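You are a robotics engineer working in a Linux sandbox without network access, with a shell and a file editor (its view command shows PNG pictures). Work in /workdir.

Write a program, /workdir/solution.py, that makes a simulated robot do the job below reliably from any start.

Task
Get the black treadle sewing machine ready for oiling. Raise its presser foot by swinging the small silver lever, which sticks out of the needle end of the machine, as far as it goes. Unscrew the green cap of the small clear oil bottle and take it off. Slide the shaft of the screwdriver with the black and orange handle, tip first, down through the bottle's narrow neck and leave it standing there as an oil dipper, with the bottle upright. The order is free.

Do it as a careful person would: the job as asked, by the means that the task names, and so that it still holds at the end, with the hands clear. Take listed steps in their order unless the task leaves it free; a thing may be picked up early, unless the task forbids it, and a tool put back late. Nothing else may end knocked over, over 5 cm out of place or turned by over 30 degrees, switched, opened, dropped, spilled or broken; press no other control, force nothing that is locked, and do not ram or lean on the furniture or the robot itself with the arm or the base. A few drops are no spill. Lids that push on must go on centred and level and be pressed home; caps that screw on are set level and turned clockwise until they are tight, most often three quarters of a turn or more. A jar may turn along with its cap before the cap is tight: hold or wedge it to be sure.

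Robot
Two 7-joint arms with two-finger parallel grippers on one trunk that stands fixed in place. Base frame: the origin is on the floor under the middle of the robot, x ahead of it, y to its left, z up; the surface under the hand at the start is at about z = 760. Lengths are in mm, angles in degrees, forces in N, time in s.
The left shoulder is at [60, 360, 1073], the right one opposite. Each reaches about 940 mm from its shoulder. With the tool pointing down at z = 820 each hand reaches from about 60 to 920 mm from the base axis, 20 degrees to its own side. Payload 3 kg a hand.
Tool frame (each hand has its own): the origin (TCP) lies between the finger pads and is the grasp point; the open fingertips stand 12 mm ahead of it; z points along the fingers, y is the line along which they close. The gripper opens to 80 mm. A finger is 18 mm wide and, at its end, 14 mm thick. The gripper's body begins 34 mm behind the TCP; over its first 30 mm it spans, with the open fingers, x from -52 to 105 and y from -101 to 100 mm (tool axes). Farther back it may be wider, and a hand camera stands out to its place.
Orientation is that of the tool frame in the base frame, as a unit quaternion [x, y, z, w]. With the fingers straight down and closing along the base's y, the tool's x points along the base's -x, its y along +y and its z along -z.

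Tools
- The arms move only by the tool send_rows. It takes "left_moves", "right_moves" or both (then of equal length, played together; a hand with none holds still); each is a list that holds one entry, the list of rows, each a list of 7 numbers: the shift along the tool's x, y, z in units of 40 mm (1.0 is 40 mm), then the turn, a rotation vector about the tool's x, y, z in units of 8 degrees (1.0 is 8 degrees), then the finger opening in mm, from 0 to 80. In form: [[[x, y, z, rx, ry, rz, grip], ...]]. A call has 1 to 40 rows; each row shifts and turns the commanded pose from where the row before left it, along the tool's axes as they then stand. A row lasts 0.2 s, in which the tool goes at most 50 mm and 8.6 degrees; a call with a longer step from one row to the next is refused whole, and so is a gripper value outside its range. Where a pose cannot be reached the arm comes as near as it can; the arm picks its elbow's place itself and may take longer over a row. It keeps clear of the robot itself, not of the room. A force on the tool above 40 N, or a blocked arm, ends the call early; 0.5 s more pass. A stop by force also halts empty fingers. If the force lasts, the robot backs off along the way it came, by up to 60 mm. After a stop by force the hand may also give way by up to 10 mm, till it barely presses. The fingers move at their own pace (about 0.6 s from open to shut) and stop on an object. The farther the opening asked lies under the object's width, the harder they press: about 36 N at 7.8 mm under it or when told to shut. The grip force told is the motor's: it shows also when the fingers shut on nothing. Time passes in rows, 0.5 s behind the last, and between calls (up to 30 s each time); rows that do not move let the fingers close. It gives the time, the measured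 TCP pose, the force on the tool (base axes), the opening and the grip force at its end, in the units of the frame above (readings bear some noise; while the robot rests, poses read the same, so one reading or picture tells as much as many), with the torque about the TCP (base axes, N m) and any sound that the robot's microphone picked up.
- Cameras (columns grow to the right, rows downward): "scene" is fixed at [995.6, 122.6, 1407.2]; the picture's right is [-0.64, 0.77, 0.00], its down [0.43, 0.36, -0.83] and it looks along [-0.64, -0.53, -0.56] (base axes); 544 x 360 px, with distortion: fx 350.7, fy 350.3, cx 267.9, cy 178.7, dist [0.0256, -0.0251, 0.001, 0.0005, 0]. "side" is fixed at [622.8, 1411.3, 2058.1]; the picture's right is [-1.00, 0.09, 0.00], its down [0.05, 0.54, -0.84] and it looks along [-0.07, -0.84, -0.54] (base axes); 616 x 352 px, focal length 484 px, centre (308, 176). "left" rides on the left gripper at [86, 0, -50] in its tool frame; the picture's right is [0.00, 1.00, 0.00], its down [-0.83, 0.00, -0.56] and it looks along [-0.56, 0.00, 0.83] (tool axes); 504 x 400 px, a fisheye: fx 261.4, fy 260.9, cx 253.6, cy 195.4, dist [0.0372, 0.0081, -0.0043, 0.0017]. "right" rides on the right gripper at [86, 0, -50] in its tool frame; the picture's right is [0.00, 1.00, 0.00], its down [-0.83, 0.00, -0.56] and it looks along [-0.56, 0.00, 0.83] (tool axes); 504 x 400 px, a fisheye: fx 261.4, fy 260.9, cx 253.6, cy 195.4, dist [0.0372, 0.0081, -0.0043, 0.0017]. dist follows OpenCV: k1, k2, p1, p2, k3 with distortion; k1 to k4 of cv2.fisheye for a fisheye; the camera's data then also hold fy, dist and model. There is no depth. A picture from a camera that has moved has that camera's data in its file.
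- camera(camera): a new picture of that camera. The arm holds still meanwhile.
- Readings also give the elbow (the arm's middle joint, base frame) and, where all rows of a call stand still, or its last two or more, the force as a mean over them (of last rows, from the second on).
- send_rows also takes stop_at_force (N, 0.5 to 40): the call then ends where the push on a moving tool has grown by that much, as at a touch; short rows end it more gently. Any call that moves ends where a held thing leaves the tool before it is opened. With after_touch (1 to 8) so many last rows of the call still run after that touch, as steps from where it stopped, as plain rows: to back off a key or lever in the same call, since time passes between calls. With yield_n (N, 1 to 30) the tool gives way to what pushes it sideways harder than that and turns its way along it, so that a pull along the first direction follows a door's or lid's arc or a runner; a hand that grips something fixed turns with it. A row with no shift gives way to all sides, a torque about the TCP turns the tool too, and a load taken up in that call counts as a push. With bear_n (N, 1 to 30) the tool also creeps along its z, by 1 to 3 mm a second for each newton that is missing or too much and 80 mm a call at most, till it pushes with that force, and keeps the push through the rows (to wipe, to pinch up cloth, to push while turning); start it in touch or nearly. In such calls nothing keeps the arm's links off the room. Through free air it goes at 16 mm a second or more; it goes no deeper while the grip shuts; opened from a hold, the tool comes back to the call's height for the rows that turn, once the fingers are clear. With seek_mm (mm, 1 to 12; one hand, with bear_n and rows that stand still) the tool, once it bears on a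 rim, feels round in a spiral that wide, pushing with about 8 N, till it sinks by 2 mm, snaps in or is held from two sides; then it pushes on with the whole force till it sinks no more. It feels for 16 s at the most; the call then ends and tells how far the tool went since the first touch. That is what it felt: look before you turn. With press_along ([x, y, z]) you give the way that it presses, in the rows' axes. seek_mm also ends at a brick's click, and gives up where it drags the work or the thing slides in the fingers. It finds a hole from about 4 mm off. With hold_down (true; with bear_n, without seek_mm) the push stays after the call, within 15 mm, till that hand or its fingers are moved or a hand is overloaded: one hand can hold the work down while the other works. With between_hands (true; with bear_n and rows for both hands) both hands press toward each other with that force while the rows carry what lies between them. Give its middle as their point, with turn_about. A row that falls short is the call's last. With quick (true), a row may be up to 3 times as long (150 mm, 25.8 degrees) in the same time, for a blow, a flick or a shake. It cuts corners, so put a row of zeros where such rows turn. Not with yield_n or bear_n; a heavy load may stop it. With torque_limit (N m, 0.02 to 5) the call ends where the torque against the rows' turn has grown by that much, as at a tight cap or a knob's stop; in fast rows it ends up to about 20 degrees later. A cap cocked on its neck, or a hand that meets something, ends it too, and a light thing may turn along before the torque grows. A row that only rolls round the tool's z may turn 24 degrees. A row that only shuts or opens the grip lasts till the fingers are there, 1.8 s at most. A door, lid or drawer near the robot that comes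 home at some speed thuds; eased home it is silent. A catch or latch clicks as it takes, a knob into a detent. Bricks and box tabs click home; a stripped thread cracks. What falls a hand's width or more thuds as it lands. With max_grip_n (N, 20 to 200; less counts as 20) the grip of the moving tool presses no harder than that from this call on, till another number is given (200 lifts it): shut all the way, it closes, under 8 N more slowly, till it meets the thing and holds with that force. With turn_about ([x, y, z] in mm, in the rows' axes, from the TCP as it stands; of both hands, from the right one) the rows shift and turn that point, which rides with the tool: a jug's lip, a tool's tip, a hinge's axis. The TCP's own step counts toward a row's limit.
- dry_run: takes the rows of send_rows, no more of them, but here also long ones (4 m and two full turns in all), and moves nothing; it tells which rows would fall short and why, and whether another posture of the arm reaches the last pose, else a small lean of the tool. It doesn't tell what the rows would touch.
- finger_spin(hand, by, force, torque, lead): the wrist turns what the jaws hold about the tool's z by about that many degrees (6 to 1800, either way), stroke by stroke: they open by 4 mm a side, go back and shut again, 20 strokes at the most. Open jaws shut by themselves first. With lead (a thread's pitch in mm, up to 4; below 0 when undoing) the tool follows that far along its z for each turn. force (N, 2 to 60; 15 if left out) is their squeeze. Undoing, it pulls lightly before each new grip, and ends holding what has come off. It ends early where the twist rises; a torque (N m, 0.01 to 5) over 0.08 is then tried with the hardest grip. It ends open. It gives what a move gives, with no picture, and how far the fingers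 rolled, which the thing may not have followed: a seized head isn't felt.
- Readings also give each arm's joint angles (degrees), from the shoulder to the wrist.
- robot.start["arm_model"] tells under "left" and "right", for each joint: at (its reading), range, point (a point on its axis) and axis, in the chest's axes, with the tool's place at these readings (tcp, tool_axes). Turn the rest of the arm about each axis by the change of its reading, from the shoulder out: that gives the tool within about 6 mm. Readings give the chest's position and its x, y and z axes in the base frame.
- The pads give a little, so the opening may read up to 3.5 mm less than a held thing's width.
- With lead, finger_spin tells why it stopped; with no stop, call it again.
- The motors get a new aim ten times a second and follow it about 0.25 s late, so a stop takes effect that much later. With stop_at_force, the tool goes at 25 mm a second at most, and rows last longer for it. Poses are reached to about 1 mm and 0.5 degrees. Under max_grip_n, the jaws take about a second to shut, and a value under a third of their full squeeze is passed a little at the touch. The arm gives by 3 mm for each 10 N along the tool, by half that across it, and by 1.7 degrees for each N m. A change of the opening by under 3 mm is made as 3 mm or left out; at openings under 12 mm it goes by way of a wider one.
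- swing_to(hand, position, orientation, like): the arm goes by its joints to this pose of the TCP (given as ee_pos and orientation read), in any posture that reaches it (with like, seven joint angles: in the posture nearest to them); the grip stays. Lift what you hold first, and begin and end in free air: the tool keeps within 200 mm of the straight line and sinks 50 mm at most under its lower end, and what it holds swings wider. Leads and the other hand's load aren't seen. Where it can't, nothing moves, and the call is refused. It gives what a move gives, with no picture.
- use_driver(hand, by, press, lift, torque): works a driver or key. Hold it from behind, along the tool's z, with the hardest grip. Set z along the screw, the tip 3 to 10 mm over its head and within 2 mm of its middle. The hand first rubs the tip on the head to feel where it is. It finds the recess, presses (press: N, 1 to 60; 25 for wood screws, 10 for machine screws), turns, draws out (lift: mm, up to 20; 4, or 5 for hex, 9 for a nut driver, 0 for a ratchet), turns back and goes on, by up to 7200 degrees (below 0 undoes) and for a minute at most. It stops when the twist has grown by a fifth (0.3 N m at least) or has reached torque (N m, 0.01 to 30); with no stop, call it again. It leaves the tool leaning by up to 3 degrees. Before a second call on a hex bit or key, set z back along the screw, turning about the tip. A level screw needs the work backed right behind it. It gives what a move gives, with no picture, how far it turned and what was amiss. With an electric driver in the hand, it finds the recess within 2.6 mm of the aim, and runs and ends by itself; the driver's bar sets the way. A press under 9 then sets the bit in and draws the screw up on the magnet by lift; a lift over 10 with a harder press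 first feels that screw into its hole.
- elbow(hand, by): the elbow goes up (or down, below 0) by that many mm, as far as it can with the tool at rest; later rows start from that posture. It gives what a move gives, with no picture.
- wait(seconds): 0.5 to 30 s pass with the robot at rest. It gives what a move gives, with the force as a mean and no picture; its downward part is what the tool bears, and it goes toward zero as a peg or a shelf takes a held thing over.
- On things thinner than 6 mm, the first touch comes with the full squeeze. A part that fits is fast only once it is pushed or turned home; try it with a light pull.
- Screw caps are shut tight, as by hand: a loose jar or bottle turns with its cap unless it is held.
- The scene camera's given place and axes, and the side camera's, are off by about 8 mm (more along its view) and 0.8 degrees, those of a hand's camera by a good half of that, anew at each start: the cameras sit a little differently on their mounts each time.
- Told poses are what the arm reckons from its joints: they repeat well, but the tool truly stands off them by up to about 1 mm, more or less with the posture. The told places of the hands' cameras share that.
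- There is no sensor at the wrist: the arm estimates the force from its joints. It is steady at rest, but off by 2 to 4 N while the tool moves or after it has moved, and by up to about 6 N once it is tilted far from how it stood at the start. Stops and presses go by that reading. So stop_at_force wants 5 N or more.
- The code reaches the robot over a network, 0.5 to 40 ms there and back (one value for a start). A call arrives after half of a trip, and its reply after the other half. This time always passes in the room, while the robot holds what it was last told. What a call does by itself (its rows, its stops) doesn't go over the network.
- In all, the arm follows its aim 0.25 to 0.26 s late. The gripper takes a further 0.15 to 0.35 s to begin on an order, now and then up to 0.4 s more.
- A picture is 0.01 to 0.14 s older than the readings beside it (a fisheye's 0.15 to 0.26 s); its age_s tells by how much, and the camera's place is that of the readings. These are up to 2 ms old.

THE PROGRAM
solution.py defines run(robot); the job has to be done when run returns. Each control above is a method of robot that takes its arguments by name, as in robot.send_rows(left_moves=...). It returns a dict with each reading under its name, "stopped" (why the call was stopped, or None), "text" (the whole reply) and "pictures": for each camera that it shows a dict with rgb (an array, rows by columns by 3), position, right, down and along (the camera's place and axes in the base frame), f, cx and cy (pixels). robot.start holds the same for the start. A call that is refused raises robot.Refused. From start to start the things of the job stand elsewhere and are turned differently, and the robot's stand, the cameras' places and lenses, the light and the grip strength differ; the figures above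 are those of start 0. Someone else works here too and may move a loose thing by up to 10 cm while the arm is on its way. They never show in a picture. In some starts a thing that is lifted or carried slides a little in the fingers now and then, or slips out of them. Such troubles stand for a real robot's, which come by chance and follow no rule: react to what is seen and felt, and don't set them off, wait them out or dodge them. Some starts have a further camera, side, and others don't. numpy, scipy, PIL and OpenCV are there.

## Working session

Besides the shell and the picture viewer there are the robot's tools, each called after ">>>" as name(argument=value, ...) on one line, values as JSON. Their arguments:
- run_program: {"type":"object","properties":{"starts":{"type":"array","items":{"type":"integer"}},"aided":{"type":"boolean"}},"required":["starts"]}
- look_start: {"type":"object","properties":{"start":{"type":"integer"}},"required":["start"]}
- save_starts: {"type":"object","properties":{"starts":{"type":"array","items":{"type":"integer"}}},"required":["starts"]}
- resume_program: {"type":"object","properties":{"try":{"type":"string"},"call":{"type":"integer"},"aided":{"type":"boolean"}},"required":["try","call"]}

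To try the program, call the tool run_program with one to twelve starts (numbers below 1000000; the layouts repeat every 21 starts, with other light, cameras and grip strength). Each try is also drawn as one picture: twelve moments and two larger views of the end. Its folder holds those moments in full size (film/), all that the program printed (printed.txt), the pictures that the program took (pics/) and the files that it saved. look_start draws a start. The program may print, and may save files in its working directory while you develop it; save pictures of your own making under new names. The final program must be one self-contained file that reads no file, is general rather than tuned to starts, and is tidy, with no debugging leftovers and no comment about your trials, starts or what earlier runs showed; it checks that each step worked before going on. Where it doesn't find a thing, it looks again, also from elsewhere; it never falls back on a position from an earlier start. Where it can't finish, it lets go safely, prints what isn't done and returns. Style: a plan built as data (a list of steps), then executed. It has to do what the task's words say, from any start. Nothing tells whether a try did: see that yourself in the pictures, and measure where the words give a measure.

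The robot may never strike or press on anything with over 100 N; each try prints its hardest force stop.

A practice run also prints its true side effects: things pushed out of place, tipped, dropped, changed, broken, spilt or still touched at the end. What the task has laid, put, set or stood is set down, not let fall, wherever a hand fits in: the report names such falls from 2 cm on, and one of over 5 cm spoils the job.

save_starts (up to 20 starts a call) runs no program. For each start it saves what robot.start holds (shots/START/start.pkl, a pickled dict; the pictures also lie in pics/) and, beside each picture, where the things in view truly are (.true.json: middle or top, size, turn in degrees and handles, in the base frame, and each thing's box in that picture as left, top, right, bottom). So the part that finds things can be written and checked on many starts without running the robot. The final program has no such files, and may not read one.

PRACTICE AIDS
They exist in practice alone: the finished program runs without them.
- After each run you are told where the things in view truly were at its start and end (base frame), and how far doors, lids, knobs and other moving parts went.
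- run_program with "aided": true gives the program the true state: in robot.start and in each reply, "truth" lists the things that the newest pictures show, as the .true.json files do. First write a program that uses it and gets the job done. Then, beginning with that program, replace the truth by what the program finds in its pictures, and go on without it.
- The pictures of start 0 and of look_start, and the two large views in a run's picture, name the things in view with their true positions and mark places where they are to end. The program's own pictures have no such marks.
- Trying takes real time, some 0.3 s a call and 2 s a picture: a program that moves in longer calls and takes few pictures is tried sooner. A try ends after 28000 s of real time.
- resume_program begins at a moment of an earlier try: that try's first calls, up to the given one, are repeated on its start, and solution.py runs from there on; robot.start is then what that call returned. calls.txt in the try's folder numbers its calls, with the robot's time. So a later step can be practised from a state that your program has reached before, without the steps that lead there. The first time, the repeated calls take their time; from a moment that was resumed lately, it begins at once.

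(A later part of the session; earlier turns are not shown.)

```bash
cd /workdir; cat runs/022_start39/printed.txt | cut -c1-200 | tail -30; ls runs/022_start39; cut -c1-170 runs/022_start39/log.txt | grep -v ' swing ' | tail -70
```

```text
stand the screwdriver in the bottle: the screwdriver slipped out of the left hand
find the screwdriver: the screwdriver is not to be seen
find the screwdriver: the screwdriver is not to be seen
find the screwdriver: the screwdriver is not to be seen
find the screwdriver: the screwdriver is not to be seen
find the screwdriver: the screwdriver is not to be seen
find the screwdriver: the screwdriver is not to be seen
Not done: find the screwdriver; pick up the screwdriver; stand the screwdriver in the bottle
calls.txt
film
film.png
finds.pkl
log.txt
pics
printed.txt
solution.py
      truth B [698.0, -250.0, 836.0] yaw 67.0 tilt 2  
      truth B [698.0, -255.0, 836.0] yaw 70.0 tilt 2  
      truth B [703.0, -253.0, 836.0] yaw 72.0 tilt 2  
      truth B [699.0, -255.0, 836.0] yaw 74.0 tilt 2  
257 374.3 R8382 l camer   [543.   60.4 948.9] w 0.0 F [-0.2  2.2  0.6]   
      truth B [701.0, -255.0, 836.0] yaw 74.0 tilt 2  
   > find_dipper 87 None
   > find_lying_driver 88 None
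   travel a good view 526 best 49
      truth B [702.0, -251.0, 836.0] yaw 80.0 tilt 2  
      truth B [702.0, -255.0, 836.0] yaw 83.0 tilt 2  
      truth B [701.0, -250.0, 836.0] yaw 87.0 tilt 2  
      truth B [697.0, -254.0, 836.0] yaw 89.0 tilt 2  
      truth B [698.0, -250.0, 836.0] yaw 91.0 tilt 2  
263 382.9 R8650 l camer   [ 615.4 -205.3  980.8] w 0.0 F [0.  1.8 0.2]   
      truth B [697.0, -253.0, 836.0] yaw 91.0 tilt 2  
   > find_dipper 89 None
   > find_lying_driver 90 None
!! find the screwdriver: the screwdriver is not to be seen
== look into the neck
   travel a good view 175 best 46
      truth B [700.0, -249.0, 836.0] yaw 95.0 tilt 2  
      truth B [703.0, -251.0, 836.0] yaw 97.0 tilt 2  
266 385.7 R8739 l camer   [ 660.8 -238.9 1059. ] w 0.0 F [-1.5  2.9 -0.8]   
      truth B [703.0, -252.0, 836.0] yaw 99.0 tilt 2  
268 386.8 R8772 l camer   [ 660.8 -238.9 1059. ] w 0.0 F [-1.4  2.7 -0.8]   
      truth B [701.0, -250.0, 836.0] yaw 99.0 tilt 2  
      truth B [703.0, -252.0, 836.0] yaw 101.0 tilt 2  
270 387.8 R8804 l camer   [ 660.8 -238.9 1059. ] w 0.0 F [-1.5  2.6 -0.9]   
      truth B [701.0, -250.0, 836.0] yaw 101.0 tilt 2  
   > find_neck 91 ('err', array([-2.7, -5.5,  0. ]))
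   > find_neck 92 ('err', array([-3.7, -1.7,  0. ]))
   > find_neck 93 ('err', array([-3.2, -5.5,  0. ]))
== steady the bottle
   travel the bottle 13 best 36
      truth B [703.0, -253.0, 836.0] yaw 111.0 tilt 2  
      truth B [698.0, -251.0, 836.0] yaw 117.0 tilt 2  
      truth B [703.0, -254.0, 836.0] yaw 121.0 tilt 2  
      truth B [701.0, -255.0, 836.0] yaw 124.0 tilt 2  
      truth B [702.0, -250.0, 836.0] yaw 127.0 tilt 2  
277 402.1 R9224 r send_ 2  [ 644.7 -163.3  880.9] w 80.0 F [ 0.7 -0.1  2.4]   
      truth B [703.0, -253.0, 836.0] yaw 129.0 tilt 2  
      truth B [700.0, -256.0, 836.0] yaw 131.0 tilt 2  
279 403.1 R9256 r camer   [ 644.7 -163.3  880.9] w 80.0 F [0.5 0.1 2.3]   
      truth B [702.0, -254.0, 836.0] yaw 131.0 tilt 2  
   > find_open_bottle 94 ('err', array([-1.3,  0.1,  0. ]))
280 404.2 R9290 r send_ 3  [ 663.2 -193.2  845.6] w 80.0 F [-0.5  0.1  0.5]   
      truth B [697.0, -254.0, 836.0] yaw 134.0 tilt 2  
      truth B [698.0, -250.0, 836.0] yaw 136.0 tilt 2  
282 405.3 R9324 r camer   [ 663.  -193.3  845.6] w 80.0 F [-0.4 -0.2  0.3]   
      truth B [697.0, -252.0, 836.0] yaw 136.0 tilt 2  
   > find_open_bottle 95 ('err', array([ 6.5, -1.3,  0. ]))
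283 408.8 R9433 r send_ 15 9 [ 697.7 -253.2  821. ] w 80.0 F [0.  1.7 0.7]   
      truth B [702.0, -251.0, 836.0] yaw 143.0 tilt 2  
284 410.6 R9480 r send_ 2  [ 697.4 -253.7  820.7] w 50.9 F [0.  1.  0.2]   
      truth B [698.0, -256.0, 836.0] yaw 145.0 tilt 3  
285 412.1 R9507 r send_ 2  [ 697.4 -253.7  820.7] w 53.9 F [0.3 1.1 0.1]   
      truth B [699.0, -253.0, 835.0] yaw 144.0 tilt 0  
287 415.2 R9543 r send_ 2  [ 697.4 -253.7  820.7] w 79.8 F [0.2 0.9 0.2]   
288 417.7 R9564 r send_ 10  [ 644.2 -162.   880.6] w 79.8 F [ 0.6 -1.1 -0.3]   
== look into the neck
   travel a good view 234 best 64
291 420.9 R9591 r camer   [ 688.1 -202.6  994.7] w 79.8 F [ 1.7  0.9 -0.9]   
293 421.9 R9601 r camer   [ 688.1 -202.6  994.8] w 79.8 F [ 1.8  0.9 -0.9]   
295 422.9 R9611 r camer   [ 688.1 -202.6  994.8] w 79.8 F [ 1.7  0.9 -0.9]   
   > find_neck 96 ('err', array([ 0.5, -0. ,  0. ]))
   > find_neck 97 ('err', array([ 0.5, -0.1,  0. ]))
   > find_neck 98 ('err', array([ 0.5, -0. ,  0. ]))
== clear the hands
!! Not done: find the screwdriver; pick up the screwdriver; stand the screwdriver in the bottle
```

```bash
cd /workdir; cut -c1-190 runs/022_start39/log.txt | grep -n 'pick up the screwdriver' | head; cut -c1-190 runs/022_start39/log.txt | awk '/== pick up the screwdriver/{f=1} f{print; n++} n>60{exit}'
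```

```text
105:== pick up the screwdriver
612:!! Not done: find the screwdriver; pick up the screwdriver; stand the screwdriver in the bottle
== pick up the screwdriver
   travel the screwdriver 20 best 87
69 123.3 R1102 l swing   [ 680.7 -178.7  951.7] w 80.0 F [-0.9 -0.2  3.2] dq 2  
70 125.0 R1113 l swing   [647.3  -5.1 879.2] w 80.0 F [-1.5  0.2  2.2] dq 1  
72 126.0 R1123 l camer   [647.2  -5.4 879.1] w 80.0 F [-1.3  0.5  2.1]   
   > find_lying_driver 10 ('err', array([ 2.3, -0.3, -0.9]), 'tip', array([ 2.3, -0.3, -0.9]))
73 127.5 R1131 l send_ 4  [669.7 -21.8 809.2] w 47.9 F [-1.2  1.8 -0.4]   
75 128.6 R1140 l camer   [669.9 -21.1 809.3] w 47.9 F [-0.8  1.5  0.3]   
   > shows 11 True 0.27 [0.6]
76 130.5 R1151 l send_ 7 9 [680.2 -27.2 776.4] w 47.9 F [-2.2  1.2  3. ]   
77 131.8 R1160 l send_ 2  [679.4 -27.2 776.1] w 33.1 F [-0.5  1.8  1.5]   
79 132.9 R1171 l camer   [679.4 -27.2 776.1] w 33.1 F [-0.4  2.   1.5]   
   > shows 12 True 0 [0.4]
80 134.2 R1181 l send_ 4  [673.4 -23.4 814.8] w 33.1 F [-2.3  0.6 -0.6]   
      truth D [724.0, -56.0, 814.0] yaw -33.0 tilt 0  [[676.0, -26.0, 814.0]]
== stand the screwdriver in the bottle
   travel the bottle's neck 3 best 108
81 143.2 R1259 l send_ 32  [ 691.5 -172.6 1094.2] w 0.0 F [0.6 0.8 1.1]  stopped in row 29 (left hand): the held thing left the tool; the commanded pose is now the heard: thud
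      truth B [702.0, -255.0, 836.0] yaw -19.0 tilt 3  
      truth D [676.0, -210.0, 843.0] yaw 83.0 tilt 86  [[672.0, -243.0, 889.0]]
!! stand the screwdriver in the bottle: the screwdriver slipped out of the left hand
== find the screwdriver
   travel a good view 475 best 78
82 146.0 R1408 l swing   [701.5 -31.4 989.4] w 0.0 F [-1.2  0.8  1.5] dq 0  heard: thud, thud, thud
      truth B [698.0, -251.0, 836.0] yaw -17.0 tilt 2  
      truth D [476.0, 123.0, 16.0] yaw -154.0 tilt 43  [[527.0, 148.0, 17.0]]
      truth B [698.0, -255.0, 836.0] yaw -16.0 tilt 2  
84 147.0 R1460 l camer   [701.4 -31.7 989.6] w 0.0 F [-1.2  0.9  1.4]   
      truth B [700.0, -255.0, 836.0] yaw -16.0 tilt 2  
   > find_dipper 13 None
   > find_lying_driver 14 None
   travel a good view 475 best 75
85 150.0 R1575 l swing   [ 600.1 -101.   926.7] w 0.0 F [-1.1  2.7 -0.6] dq 2  
      truth B [698.0, -254.0, 836.0] yaw -10.0 tilt 2  
86 151.7 R1639 l swing   [ 563.8 -171.8  959.8] w 0.0 F [ 0.6  3.5 -0.7] dq 3  
      truth B [702.0, -250.0, 836.0] yaw -6.0 tilt 2  
      truth B [703.0, -253.0, 836.0] yaw -4.0 tilt 2  
88 152.8 R1674 l camer   [ 563.7 -171.8  959.5] w 0.0 F [ 0.9  3.9 -0.8]   
      truth B [702.0, -251.0, 836.0] yaw -4.0 tilt 2  
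   > find_dipper 15 None
   > find_lying_driver 16 None
   travel a good view 597 best 69
89 155.8 R1767 l swing   [ 651.6 -108.5  968.4] w 0.0 F [-2.   1.8  0.9] dq 0  
      truth B [697.0, -252.0, 836.0] yaw 2.0 tilt 2  
90 157.5 R1814 l swing   [694.4 -69.  989.9] w 0.0 F [-0.8 -0.1  1.6] dq 1  
      truth B [700.0, -249.0, 836.0] yaw 7.0 tilt 2  
92 158.5 R1846 l camer   [694.6 -68.9 990.3] w 0.0 F [-0.4 -0.7  1.4]   
      truth B [697.0, -251.0, 836.0] yaw 7.0 tilt 2  
   > find_dipper 17 None
   > find_lying_driver 18 None
   travel a good view 415 best 70
93 160.8 R1914 l swing   [ 657.1 -137.2  950.8] w 0.0 F [2.1 2.1 2.1] dq 0  
      truth B [699.0, -250.0, 836.0] yaw 12.0 tilt 2  
94 162.3 R1962 l swing   [ 647.1 -138.6  950.1] w 0.0 F [-0.5  0.8  0.8] dq 2  
      truth B [701.0, -255.0, 836.0] yaw 15.0 tilt 2  
      truth B [698.0, -254.0, 836.0] yaw 17.0 tilt 2  
96 163.3 R1997 l camer   [ 647.4 -138.4  949.7] w 0.0 F [-0.7  0.3  1.2]   
   > find_dipper 19 None
   > find_lying_driver 20 None
   travel a good view 633 best 69
97 166.1 R2113 l swing   [597.6 -97.  915.7] w 0.0 F [-0.1  1.5  0.1] dq 1  
```

View /workdir/runs/022_start39/film.png

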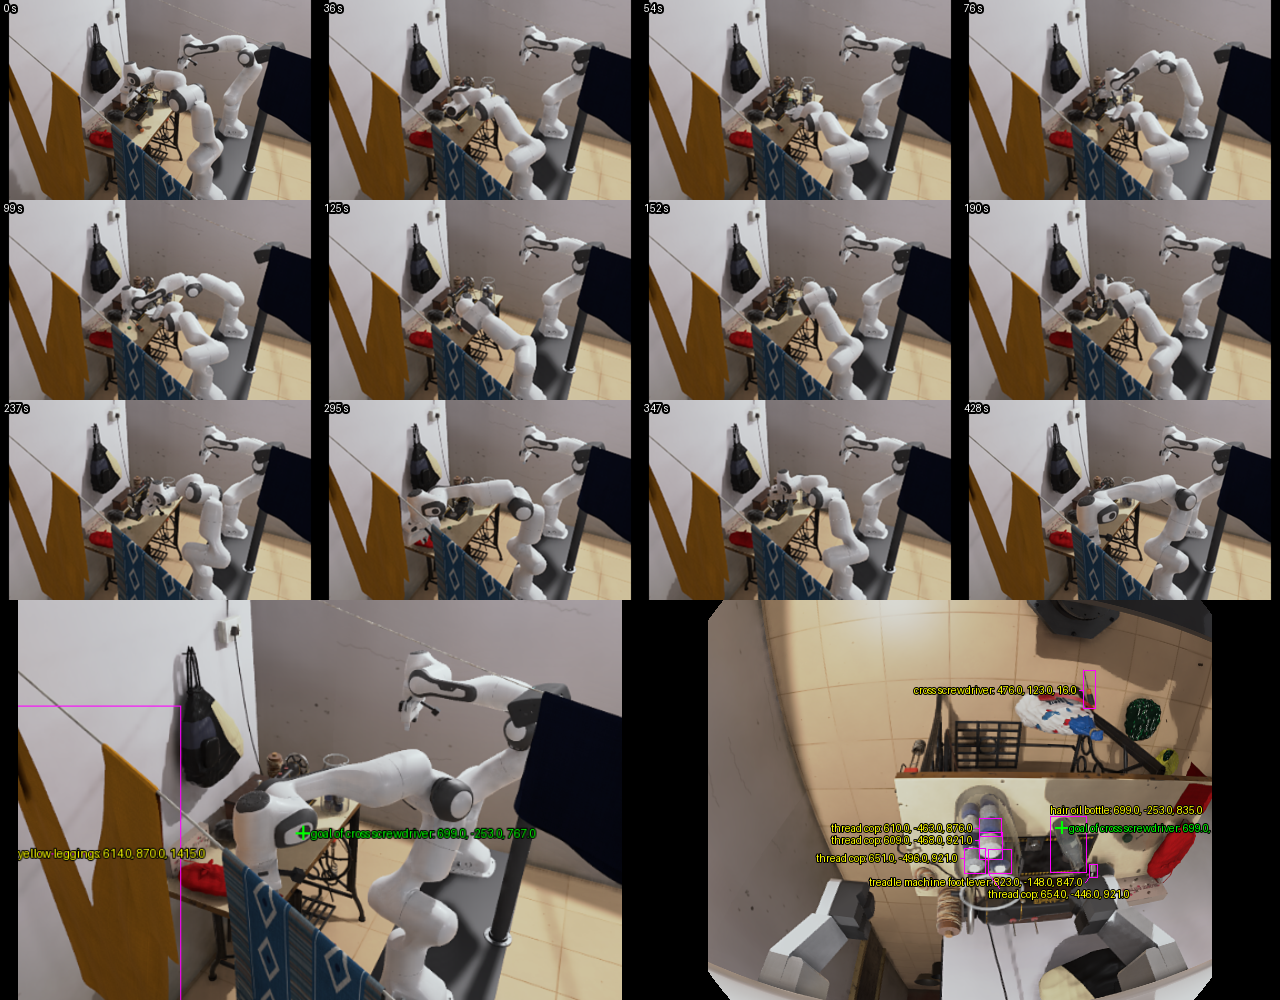

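```bash
cd /workdir; cat runs/022_start54/printed.txt | cut -c1-200 | tail -20; cut -c1-190 runs/022_start54/log.txt | awk '/== pick up the screwdriver/{f=1} f{print; n++} n>95{exit}'
```

```text
pick up the screwdriver: the screwdriver is not where it was
stand the screwdriver in the bottle: the screwdriver slipped out of the right hand
pick up the screwdriver: no arm has a free way to the screwdriver
pick up the screwdriver: no arm has a free way to the screwdriver
pick up the screwdriver: no arm has a free way to the screwdriver
pick up the screwdriver: no arm has a free way to the screwdriver
pick up the screwdriver: no arm has a free way to the screwdriver
pick up the screwdriver: no arm has a free way to the screwdriver
pick up the screwdriver: no arm has a free way to the screwdriver
pick up the screwdriver: no arm has a free way to the screwdriver
Not done: pick up the screwdriver; stand the screwdriver in the bottle
== pick up the screwdriver
   travel the screwdriver 3 best 52
70 124.3 R1080 l swing   [ 597.1  -62.  1120.7] w 80.0 F [ 0.2 -3.2 -1. ] dq 0  
71 126.2 R1091 l swing   [ 528.3  237.7 1227. ] w 80.0 F [ 1.1  0.1 -0.8] dq 1  
72 128.2 R1106 l swing   [ 339.7  380.2 1220.2] w 80.0 F [ 0.6 -2.9  1.5] dq 1  
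73 130.4 R1119 r swing   [ 477.8 -606.9 1138.9] w 49.6 F [-0.1 -0.4 -0.3] dq 1  
74 132.3 R1130 r swing   [ 674.3 -404.2 1061.1] w 49.6 F [-0.4 -0.1  0.5] dq 1  
75 134.2 R1141 r swing   [ 708.7 -296.3  879.2] w 49.6 F [ 1.1  0.9 -0.2] dq 2  
76 135.6 R1149 r send_ 2  [ 708.6 -296.5  879.6] w 79.5 F [ 1.4  0.7 -0.1]   
78 136.6 R1158 r camer   [ 708.6 -296.5  879.6] w 79.5 F [ 1.   0.7 -0.1]   
   > find_lying_driver 10 ('err', array([ 1.2,  3.4, -0.9]), 'tip', array([ 2.9,  3. , -0.9]))
!! pick up the screwdriver: the screwdriver is not where it was
== pick up the screwdriver
   travel the screwdriver 3 best 53
79 138.7 R1170 r swing   [ 709.5 -315.7  884.5] w 79.5 F [ 1.5 -0.3 -0.4] dq 2  
81 139.7 R1178 r camer   [ 709.7 -316.1  884.7] w 79.5 F [ 1.9 -0.1 -0.5]   
   > find_lying_driver 11 ('err', array([ 1.2,  3.7, -0.9]), 'tip', array([ 2.7,  3.3, -0.9]))
82 141.3 R1186 r send_ 4  [ 709.6 -315.7  809.7] w 47.6 F [0.9 0.6 0.4]   
84 142.4 R1196 r camer   [ 709.5 -315.7  809.4] w 47.6 F [1.1 0.7 0.3]   
   > shows 12 True 0.27 [0.5]
85 144.4 R1208 r send_ 7 9 [ 710.2 -315.5  775.5] w 47.6 F [ 0.4 -0.3 -0.4]   
86 146.3 R1223 r send_ 2  [ 709.7 -315.7  774.7] w 30.7 F [ 0.2 -0.4 -0.5]   
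88 147.3 R1233 r camer   [ 709.7 -315.7  774.7] w 30.7 F [ 0.  -0.4 -0.3]   
   > shows 13 True 0 [0.3]
89 148.9 R1245 r send_ 4  [ 709.6 -315.3  815. ] w 30.7 F [ 0.3  0.3 -0.8]   
      truth D [720.0, -282.0, 816.0] yaw 73.0 tilt 0  [[704.0, -336.0, 815.0]]
== stand the screwdriver in the bottle
   travel the bottle's neck 1 best 64
90 151.9 R1269 r send_ 22  [ 709.9 -315.8 1008.7] w 0.0 F [ 0.  -0.1 -0.3]  stopped in row 10 (right hand): the held thing left the tool; the commanded pose is now th 
      truth D [733.0, -370.0, 777.0] yaw 88.0 tilt 93  [[731.0, -426.0, 781.0]]
      truth rag ball [831.0, -427.0, 799.0] yaw -140.0 tilt 0  
!! stand the screwdriver in the bottle: the screwdriver slipped out of the right hand
== find the screwdriver
   travel a good view 427 best 79
91 154.4 R1290 r swing   [ 607.2 -215.6 1005.3] w 0.0 F [ 0.1 -0.4  0.4] dq 1  
      truth D [734.0, -369.0, 774.0] yaw 89.0 tilt 100  [[733.0, -425.0, 781.0]]
93 155.4 R1303 r camer   [ 607.3 -216.1 1005. ] w 0.0 F [ 0.1 -0.6  0.6]   
   > find_dipper 14 None
   > find_lying_driver 15 ('err', array([-0.8,  1.6, -0.9]), 'tip', array([-8.8,  1.4, -0.9]))
== look into the neck
   travel a good view 591 best 77
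94 158.7 R1331 r swing   [ 529.1 -393.6  964.4] w 0.0 F [ 0.3 -0.1  1.5] dq 3  
96 159.7 R1345 r camer   [ 529.3 -393.6  964.4] w 0.0 F [ 0.2 -0.1  1.7]   
98 160.8 R1357 r camer   [ 529.3 -393.6  964.4] w 0.0 F [0.3 0.1 1.6]   
100 161.9 R1368 r camer   [ 529.3 -393.6  964.4] w 0.0 F [0.2 0.  1.7]   
   > find_neck 16 ('err', array([-1.6,  3.1,  0. ]))
   > find_neck 17 ('err', array([-1.6,  3.1,  0. ]))
   > find_neck 18 ('err', array([-1.6,  3.1,  0. ]))
== pick up the screwdriver
   travel the screwdriver 0 best 0
!! pick up the screwdriver: no arm has a free way to the screwdriver
== pick up the screwdriver
   travel the screwdriver 0 best 0
!! pick up the screwdriver: no arm has a free way to the screwdriver
== clear the hands
101 193.7 R1684 r swing   [ 494.5 -440.9 1017.9] w 0.0 F [ 1.3 -1.2 -0.3] dq 1  
102 196.2 R1706 r swing   [ 393.4 -579.5 1115.9] w 0.0 F [ 0.5 -1.7  0.2] dq 0  
103 197.9 R1720 r swing   [ 220.3 -659.7 1219.7] w 0.0 F [ 1.1 -0.9 -0.9] dq 0  
== pick up the screwdriver
   travel the screwdriver 0 best 0
!! pick up the screwdriver: no arm has a free way to the screwdriver
== pick up the screwdriver
   travel the screwdriver 0 best 0
!! pick up the screwdriver: no arm has a free way to the screwdriver
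== pick up the screwdriver
   travel the screwdriver 0 best 0
!! pick up the screwdriver: no arm has a free way to the screwdriver
== pick up the screwdriver
   travel the screwdriver 0 best 0
!! pick up the screwdriver: no arm has a free way to the screwdriver
== pick up the screwdriver
   travel the screwdriver 0 best 0
!! pick up the screwdriver: no arm has a free way to the screwdriver
== pick up the screwdriver
   travel the screwdriver 0 best 0
!! pick up the screwdriver: no arm has a free way to the screwdriver
!! Not done: pick up the screwdriver; stand the screwdriver in the bottle
```

View /workdir/runs/022_start54/film.png

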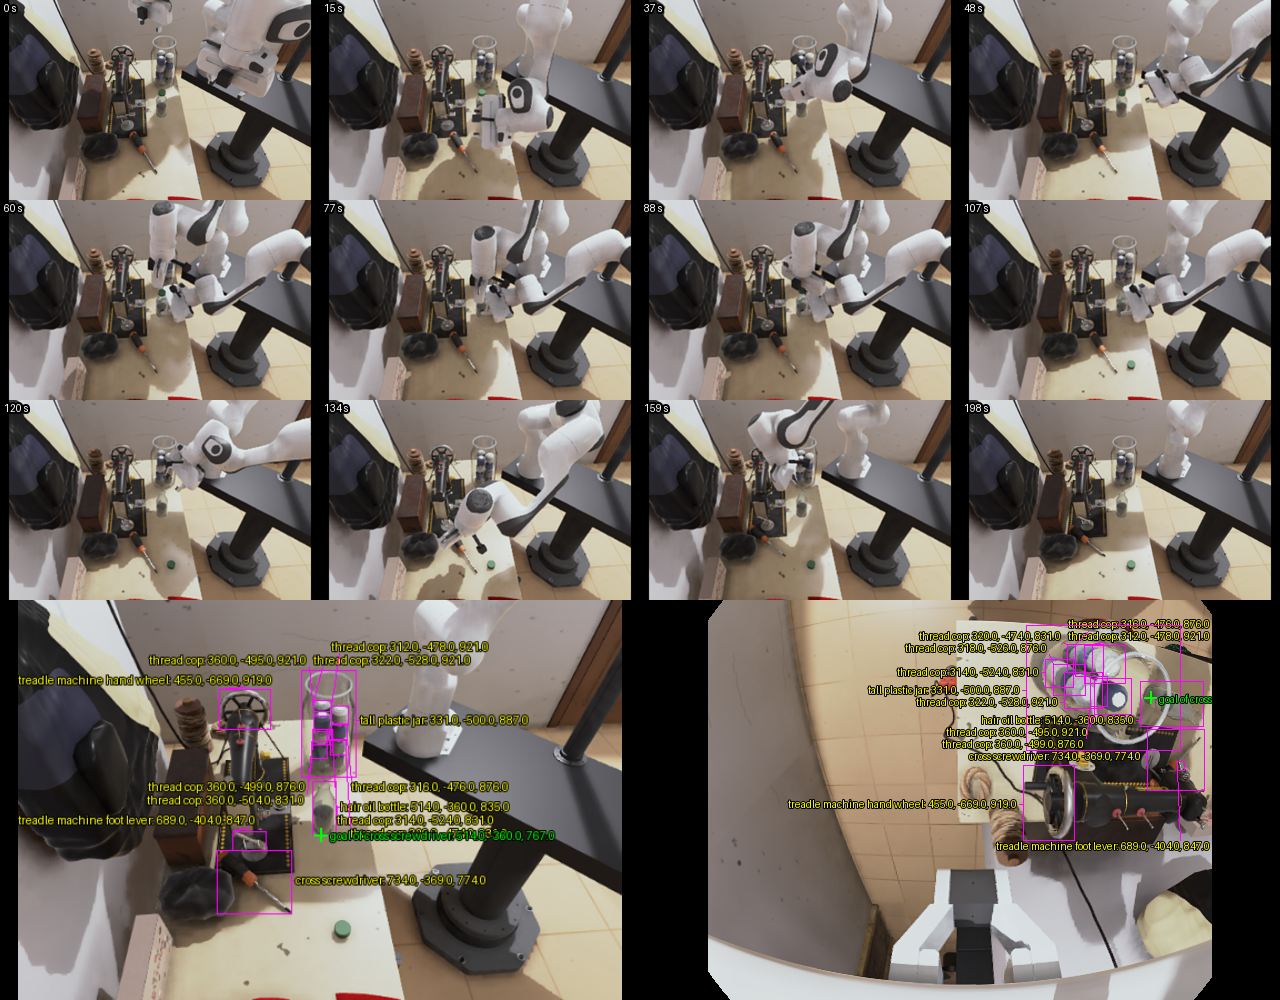

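```bash
cd /workdir; for d in runs/0*; do if grep -q 'screwdriver slipped' $d/printed.txt 2>/dev/null; then echo "## $d: $(tail -1 $d/printed.txt | cut -c1-90)"; grep -A6 'left the tool' $d/log.txt 2>/dev/null | grep -E 'left the tool|truth D' | cut -c1-130 | head -4; fi; done; ls runs | wc -l
```

```text
## runs/016_start4: The machine is ready for oiling.
79 147.0 R1769 l send_ 5  [ 665.6 -118.6  824.8] w 22.8 F [ 0.5 -1.1 -0.9]  stopped in row 5 (left hand): the held thing left the 
      truth D [673.0, -169.0, 775.0] yaw -87.0 tilt 0  [[670.0, -113.0, 775.0]]
## runs/017_start11: The machine is ready for oiling.
114 203.8 R1454 r send_ 5  [616.6 -91.3 825.5] w 22.8 F [-0.1  0.1 -0.9]  stopped in row 5 (right hand): the held thing left the t
      truth D [655.0, -44.0, 772.0] yaw 76.0 tilt 111  [[641.0, -99.0, 778.0]]
      truth D [653.0, -44.0, 772.0] yaw 75.0 tilt 101  [[638.0, -98.0, 776.0]]
## runs/017_start14: The machine is ready for oiling.
79 146.8 R1063 l send_ 5  [658.7  53.7 824.2] w 0.0 F [-1.2 -2.1 -1.2]  stopped in row 5 (left hand): the held thing left the tool
      truth D [705.0, 59.0, 775.0] yaw 5.0 tilt 2  [[648.0, 54.0, 775.0]]
      truth D [705.0, 59.0, 775.0] yaw 4.0 tilt 0  [[648.0, 55.0, 775.0]]
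## runs/017_start9: The machine is ready for oiling.
77 137.6 R946 l send_ 5  [802.8 299.3 822.8] w 0.0 F [ 1.3  0.7 -4.5]  stopped in row 5 (left hand): the held thing left the tool;
      truth D [786.0, 307.0, 775.0] yaw 169.0 tilt 22  [[842.0, 296.0, 775.0]]
## runs/019_start15: The machine is ready for oiling.
69 125.7 R847 l send_ 31  [620.1 298.2 927.3] w 0.0 F [-0.6 -2.  -0.9]  stopped in row 7 (left hand): the held thing left the tool
      truth D [642.0, 349.0, 768.0] yaw 12.0 tilt 171  [[587.0, 337.0, 775.0]]
      truth D [641.0, 350.0, 768.0] yaw 12.0 tilt 173  [[586.0, 338.0, 775.0]]
## runs/021_start31: The machine is ready for oiling.
86 146.0 R926 l send_ 23  [ 664.8   58.7 1069.5] w 0.0 F [ 0.1 -1.6  2.7]  stopped in row 14 (left hand): the held thing left the 
      truth D [755.0, 69.0, 782.0] yaw -167.0 tilt 97  [[810.0, 81.0, 778.0]]
## runs/022_start36: The machine is ready for oiling.
88 148.5 R1278 l send_ 29  [603.8 224.4 874.6] w 0.0 F [-0.8 -0.3 -1.1]  stopped in row 4 (left hand): the held thing left the too
      truth D [659.0, 244.0, 775.0] yaw 14.0 tilt 0  [[604.0, 230.0, 775.0]]
## runs/022_start39: Not done: find the screwdriver; pick up the screwdriver; stand the screwdriver in the bott
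81 143.2 R1259 l send_ 32  [ 691.5 -172.6 1094.2] w 0.0 F [0.6 0.8 1.1]  stopped in row 29 (left hand): the held thing left the to
      truth D [676.0, -210.0, 843.0] yaw 83.0 tilt 86  [[672.0, -243.0, 889.0]]
## runs/022_start54: Not done: pick up the screwdriver; stand the screwdriver in the bottle
90 151.9 R1269 r send_ 22  [ 709.9 -315.8 1008.7] w 0.0 F [ 0.  -0.1 -0.3]  stopped in row 10 (right hand): the held thing left th
      truth D [733.0, -370.0, 777.0] yaw 88.0 tilt 93  [[731.0, -426.0, 781.0]]
72
```

```bash
cd /workdir; for n in 41 36 45 55; do echo "## $n"; cat runs/022_start$n/printed.txt | cut -c1-150; cut -c1-150 runs/022_start$n/log.txt | awk '/== pick up the screwdriver/{f=1} f{print}' | grep -E 'shows|truth D|find_lying|find_held|!!|truth B' | head -24; done
```

```text
## 41
stand the screwdriver in the bottle: the screwdriver did not go into the neck
The machine is ready for oiling.
   > find_lying_driver 10 ('err', array([-1.1,  1.5, -0.9]), 'tip', array([-0.2,  2.7, -0.9]))
   > shows 11 True 0.27 [0.6]
   > shows 12 True 0 [0.4]
      truth D [706.0, 400.0, 815.0] yaw 141.0 tilt 0  [[750.0, 365.0, 815.0]]
      truth D [612.0, 192.0, 1034.0] yaw 114.0 tilt 86  [[614.0, 188.0, 1090.0]]
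   > find_held_driver 15 ('err', array([ 1.1, -2.2,  1.3]), 'tip', array([  6.3, -17.4,   2.1]))
      truth D [612.0, 192.0, 1033.0] yaw 110.0 tilt 82  [[615.0, 184.0, 1088.0]]
      truth D [612.0, 192.0, 1021.0] yaw 110.0 tilt 82  [[615.0, 184.0, 1077.0]]
      truth D [612.0, 192.0, 1012.0] yaw 109.0 tilt 82  [[615.0, 184.0, 1068.0]]
      truth D [612.0, 192.0, 1033.0] yaw 109.0 tilt 82  [[615.0, 184.0, 1089.0]]
   > find_held_driver 18 ('err', array([ 1.6, -4. ,  0.5]), 'tip', array([  8. , -24.5,   0.7]))
      truth D [612.0, 194.0, 1032.0] yaw 107.0 tilt 76  [[616.0, 181.0, 1087.0]]
      truth D [611.0, 193.0, 1020.0] yaw 107.0 tilt 76  [[616.0, 179.0, 1075.0]]
      truth D [612.0, 193.0, 1004.0] yaw 107.0 tilt 76  [[616.0, 179.0, 1059.0]]
      truth B [619.0, 179.0, 837.0] yaw 167.0 tilt 7  
      truth D [612.0, 195.0, 920.0] yaw 106.0 tilt 75  [[616.0, 180.0, 975.0]]
      truth B [620.0, 176.0, 838.0] yaw 167.0 tilt 10  
      truth D [612.0, 194.0, 899.0] yaw 106.0 tilt 75  [[616.0, 179.0, 954.0]]
      truth B [615.0, 189.0, 835.0] yaw 166.0 tilt 0  
      truth D [611.0, 197.0, 1034.0] yaw 105.0 tilt 73  [[616.0, 180.0, 1088.0]]
!! stand the screwdriver in the bottle: the screwdriver did not go into the neck
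      truth D [670.0, 402.0, 817.0] yaw 141.0 tilt 13  [[713.0, 367.0, 804.0]]
      truth D [670.0, 401.0, 791.0] yaw 141.0 tilt 12  [[712.0, 366.0, 778.0]]
      truth D [666.0, 407.0, 775.0] yaw 136.0 tilt 0  [[707.0, 368.0, 775.0]]
## 36
pick up the screwdriver: the screwdriver did not seem to be where it was
stand the screwdriver in the bottle: the screwdriver slipped out of the left hand
The machine is ready for oiling.
   > find_lying_driver 10 ('err', array([ 2.4,  0.1, -0.9]), 'tip', array([ 2.5, -0.4, -0.9]))
      truth D [667.0, 240.0, 776.0] yaw 7.0 tilt 28  [[611.0, 234.0, 776.0]]
      truth D [663.0, 234.0, 775.0] yaw 8.0 tilt 0  [[607.0, 225.0, 775.0]]
   > shows 11 False 0.27 []
   > find_lying_driver 12 ('err', array([ 3.1, -0.6, -0.9]), 'tip', array([ 3.1, -1. , -0.9]))
!! pick up the screwdriver: the screwdriver did not seem to be where it was
   > find_lying_driver 13 ('err', array([ 2.1, -0.5, -0.9]), 'tip', array([ 2.3, -2.2, -0.9]))
   > shows 14 True 0.27 [0.6]
   > shows 15 True 0 [0.4]
      truth D [663.0, 234.0, 815.0] yaw 8.0 tilt 0  [[607.0, 226.0, 815.0]]
      truth D [659.0, 244.0, 775.0] yaw 14.0 tilt 0  [[604.0, 230.0, 775.0]]
!! stand the screwdriver in the bottle: the screwdriver slipped out of the left hand
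   > find_lying_driver 17 ('err', array([-1.4, -0.3, -0.9]), 'tip', array([-1.1, -1.3, -0.9]))
   > find_lying_driver 21 ('err', array([ 2.6,  0. , -0.9]), 'tip', array([ 2.9, -1. , -0.9]))
   > shows 22 True 0.27 [0.6]
   > shows 23 True 0 [0.4]
      truth D [659.0, 244.0, 816.0] yaw 14.0 tilt 0  [[604.0, 230.0, 815.0]]
      truth D [581.0, -51.0, 1034.0] yaw 82.0 tilt 86  [[580.0, -56.0, 1091.0]]
   > find_held_driver 26 ('err', array([ 0.4, -1.7,  0.5]), 'tip', array([ 0.7, -3.5,  0.5]))
      truth D [580.0, -51.0, 1021.0] yaw 82.0 tilt 86  [[580.0, -56.0, 1078.0]]
      truth D [580.0, -52.0, 1005.0] yaw 83.0 tilt 86  [[580.0, -56.0, 1062.0]]
      truth D [581.0, -51.0, 922.0] yaw 82.0 tilt 86  [[580.0, -55.0, 978.0]]
      truth D [581.0, -51.0, 909.0] yaw 82.0 tilt 86  [[580.0, -55.0, 966.0]]
      truth D [581.0, -50.0, 909.0] yaw 104.0 tilt 83  [[583.0, -58.0, 965.0]]
## 45
pick up the screwdriver: the screwdriver did not seem to be where it was
The machine is ready for oiling.
   > find_lying_driver 10 ('err', array([-3.2, -1.5, -0.9]), 'tip', array([-2.8, -2.4, -0.9]))
      truth D [710.0, 3.0, 775.0] yaw -156.0 tilt 0  [[761.0, 26.0, 775.0]]
   > shows 11 False 0.27 []
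   > find_lying_driver 12 ('err', array([-3.1, -0.9, -0.9]), 'tip', array([-3.7,  0.5, -0.9]))
!! pick up the screwdriver: the screwdriver did not seem to be where it was
   > find_lying_driver 13 ('err', array([-3.6,  0. , -0.9]), 'tip', array([-3.9,  0.8, -0.9]))
   > shows 14 True 0.27 [0.6]
      truth D [710.0, 4.0, 775.0] yaw -155.0 tilt 1  [[761.0, 27.0, 775.0]]
   > shows 15 True 0 [0.4]
      truth D [709.0, 4.0, 815.0] yaw -155.0 tilt 1  [[760.0, 28.0, 814.0]]
      truth D [687.0, -87.0, 1035.0] yaw -148.0 tilt 86  [[691.0, -85.0, 1091.0]]
   > find_held_driver 18 ('err', array([ 0.2,  1.2, -0.6]), 'tip', array([-0.3,  4.5, -0.6]))
      truth D [687.0, -88.0, 1033.0] yaw -144.0 tilt 87  [[691.0, -85.0, 1090.0]]
      truth D [688.0, -87.0, 1021.0] yaw -144.0 tilt 87  [[691.0, -85.0, 1078.0]]
      truth D [687.0, -88.0, 1006.0] yaw -144.0 tilt 87  [[691.0, -86.0, 1062.0]]
      truth D [686.0, -88.0, 923.0] yaw -144.0 tilt 87  [[690.0, -86.0, 979.0]]
      truth D [687.0, -88.0, 910.0] yaw -145.0 tilt 86  [[690.0, -86.0, 966.0]]
      truth D [687.0, -87.0, 909.0] yaw -158.0 tilt 81  [[696.0, -84.0, 965.0]]
!! The machine is ready for oiling.
## 55
pick up the screwdriver: the screwdriver is not where it was
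pick up the screwdriver: the screwdriver did not seem to be where it was
The machine is ready for oiling.
   > find_lying_driver 10 None
   > find_lying_driver 11 ('err', array([ 1.2, -0.5, -0.9]), 'tip', array([ 0.9, -0.5, -0.9]))
!! pick up the screwdriver: the screwdriver is not where it was
   > find_lying_driver 12 ('err', array([-0.3,  0.2, -0.9]), 'tip', array([-0.3,  0.2, -0.9]))
      truth D [710.0, -40.0, 768.0] yaw 92.0 tilt 157  [[712.0, -96.0, 775.0]]
   > shows 13 False 0.27 []
   > find_lying_driver 14 ('err', array([ 2.7,  0.1, -0.9]), 'tip', array([ 6.6,  0.1, -0.9]))
!! pick up the screwdriver: the screwdriver did not seem to be where it was
   > find_lying_driver 15 ('err', array([ 0.5,  0.3, -0.9]), 'tip', array([-0.6,  0.3, -0.9]))
   > shows 16 True 0.27 [0.6]
      truth D [709.0, -30.0, 804.0] yaw 92.0 tilt 157  [[712.0, -86.0, 811.0]]
      truth D [712.0, -6.0, 778.0] yaw 90.0 tilt 157  [[712.0, -62.0, 785.0]]
      truth D [712.0, -6.0, 768.0] yaw 90.0 tilt 157  [[712.0, -62.0, 775.0]]
   > find_lying_driver 17 ('err', array([ 0.8,  0.6, -0.9]), 'tip', array([ 2.9,  0.6, -0.9]))
   > shows 18 True 0.27 [0.6]
   > shows 19 True 0 [0.6]
      truth D [712.0, 2.0, 805.0] yaw 90.0 tilt 157  [[712.0, -54.0, 813.0]]
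      truth D [652.0, -85.0, 1033.0] yaw -90.0 tilt 87  [[652.0, -82.0, 1090.0]]
   > find_held_driver 22 ('err', array([0.1, 3.6, 0. ]), 'tip', array([-2.1, 18.6, -0.7]))
      truth D [652.0, -85.0, 1032.0] yaw -90.0 tilt 86  [[652.0, -81.0, 1088.0]]
      truth D [652.0, -84.0, 1020.0] yaw -90.0 tilt 86  [[652.0, -80.0, 1076.0]]
      truth D [652.0, -84.0, 1004.0] yaw -90.0 tilt 86  [[652.0, -80.0, 1060.0]]
      truth D [652.0, -84.0, 921.0] yaw -90.0 tilt 86  [[652.0, -80.0, 977.0]]
      truth D [653.0, -85.0, 909.0] yaw -86.0 tilt 86  [[652.0, -81.0, 965.0]]
```

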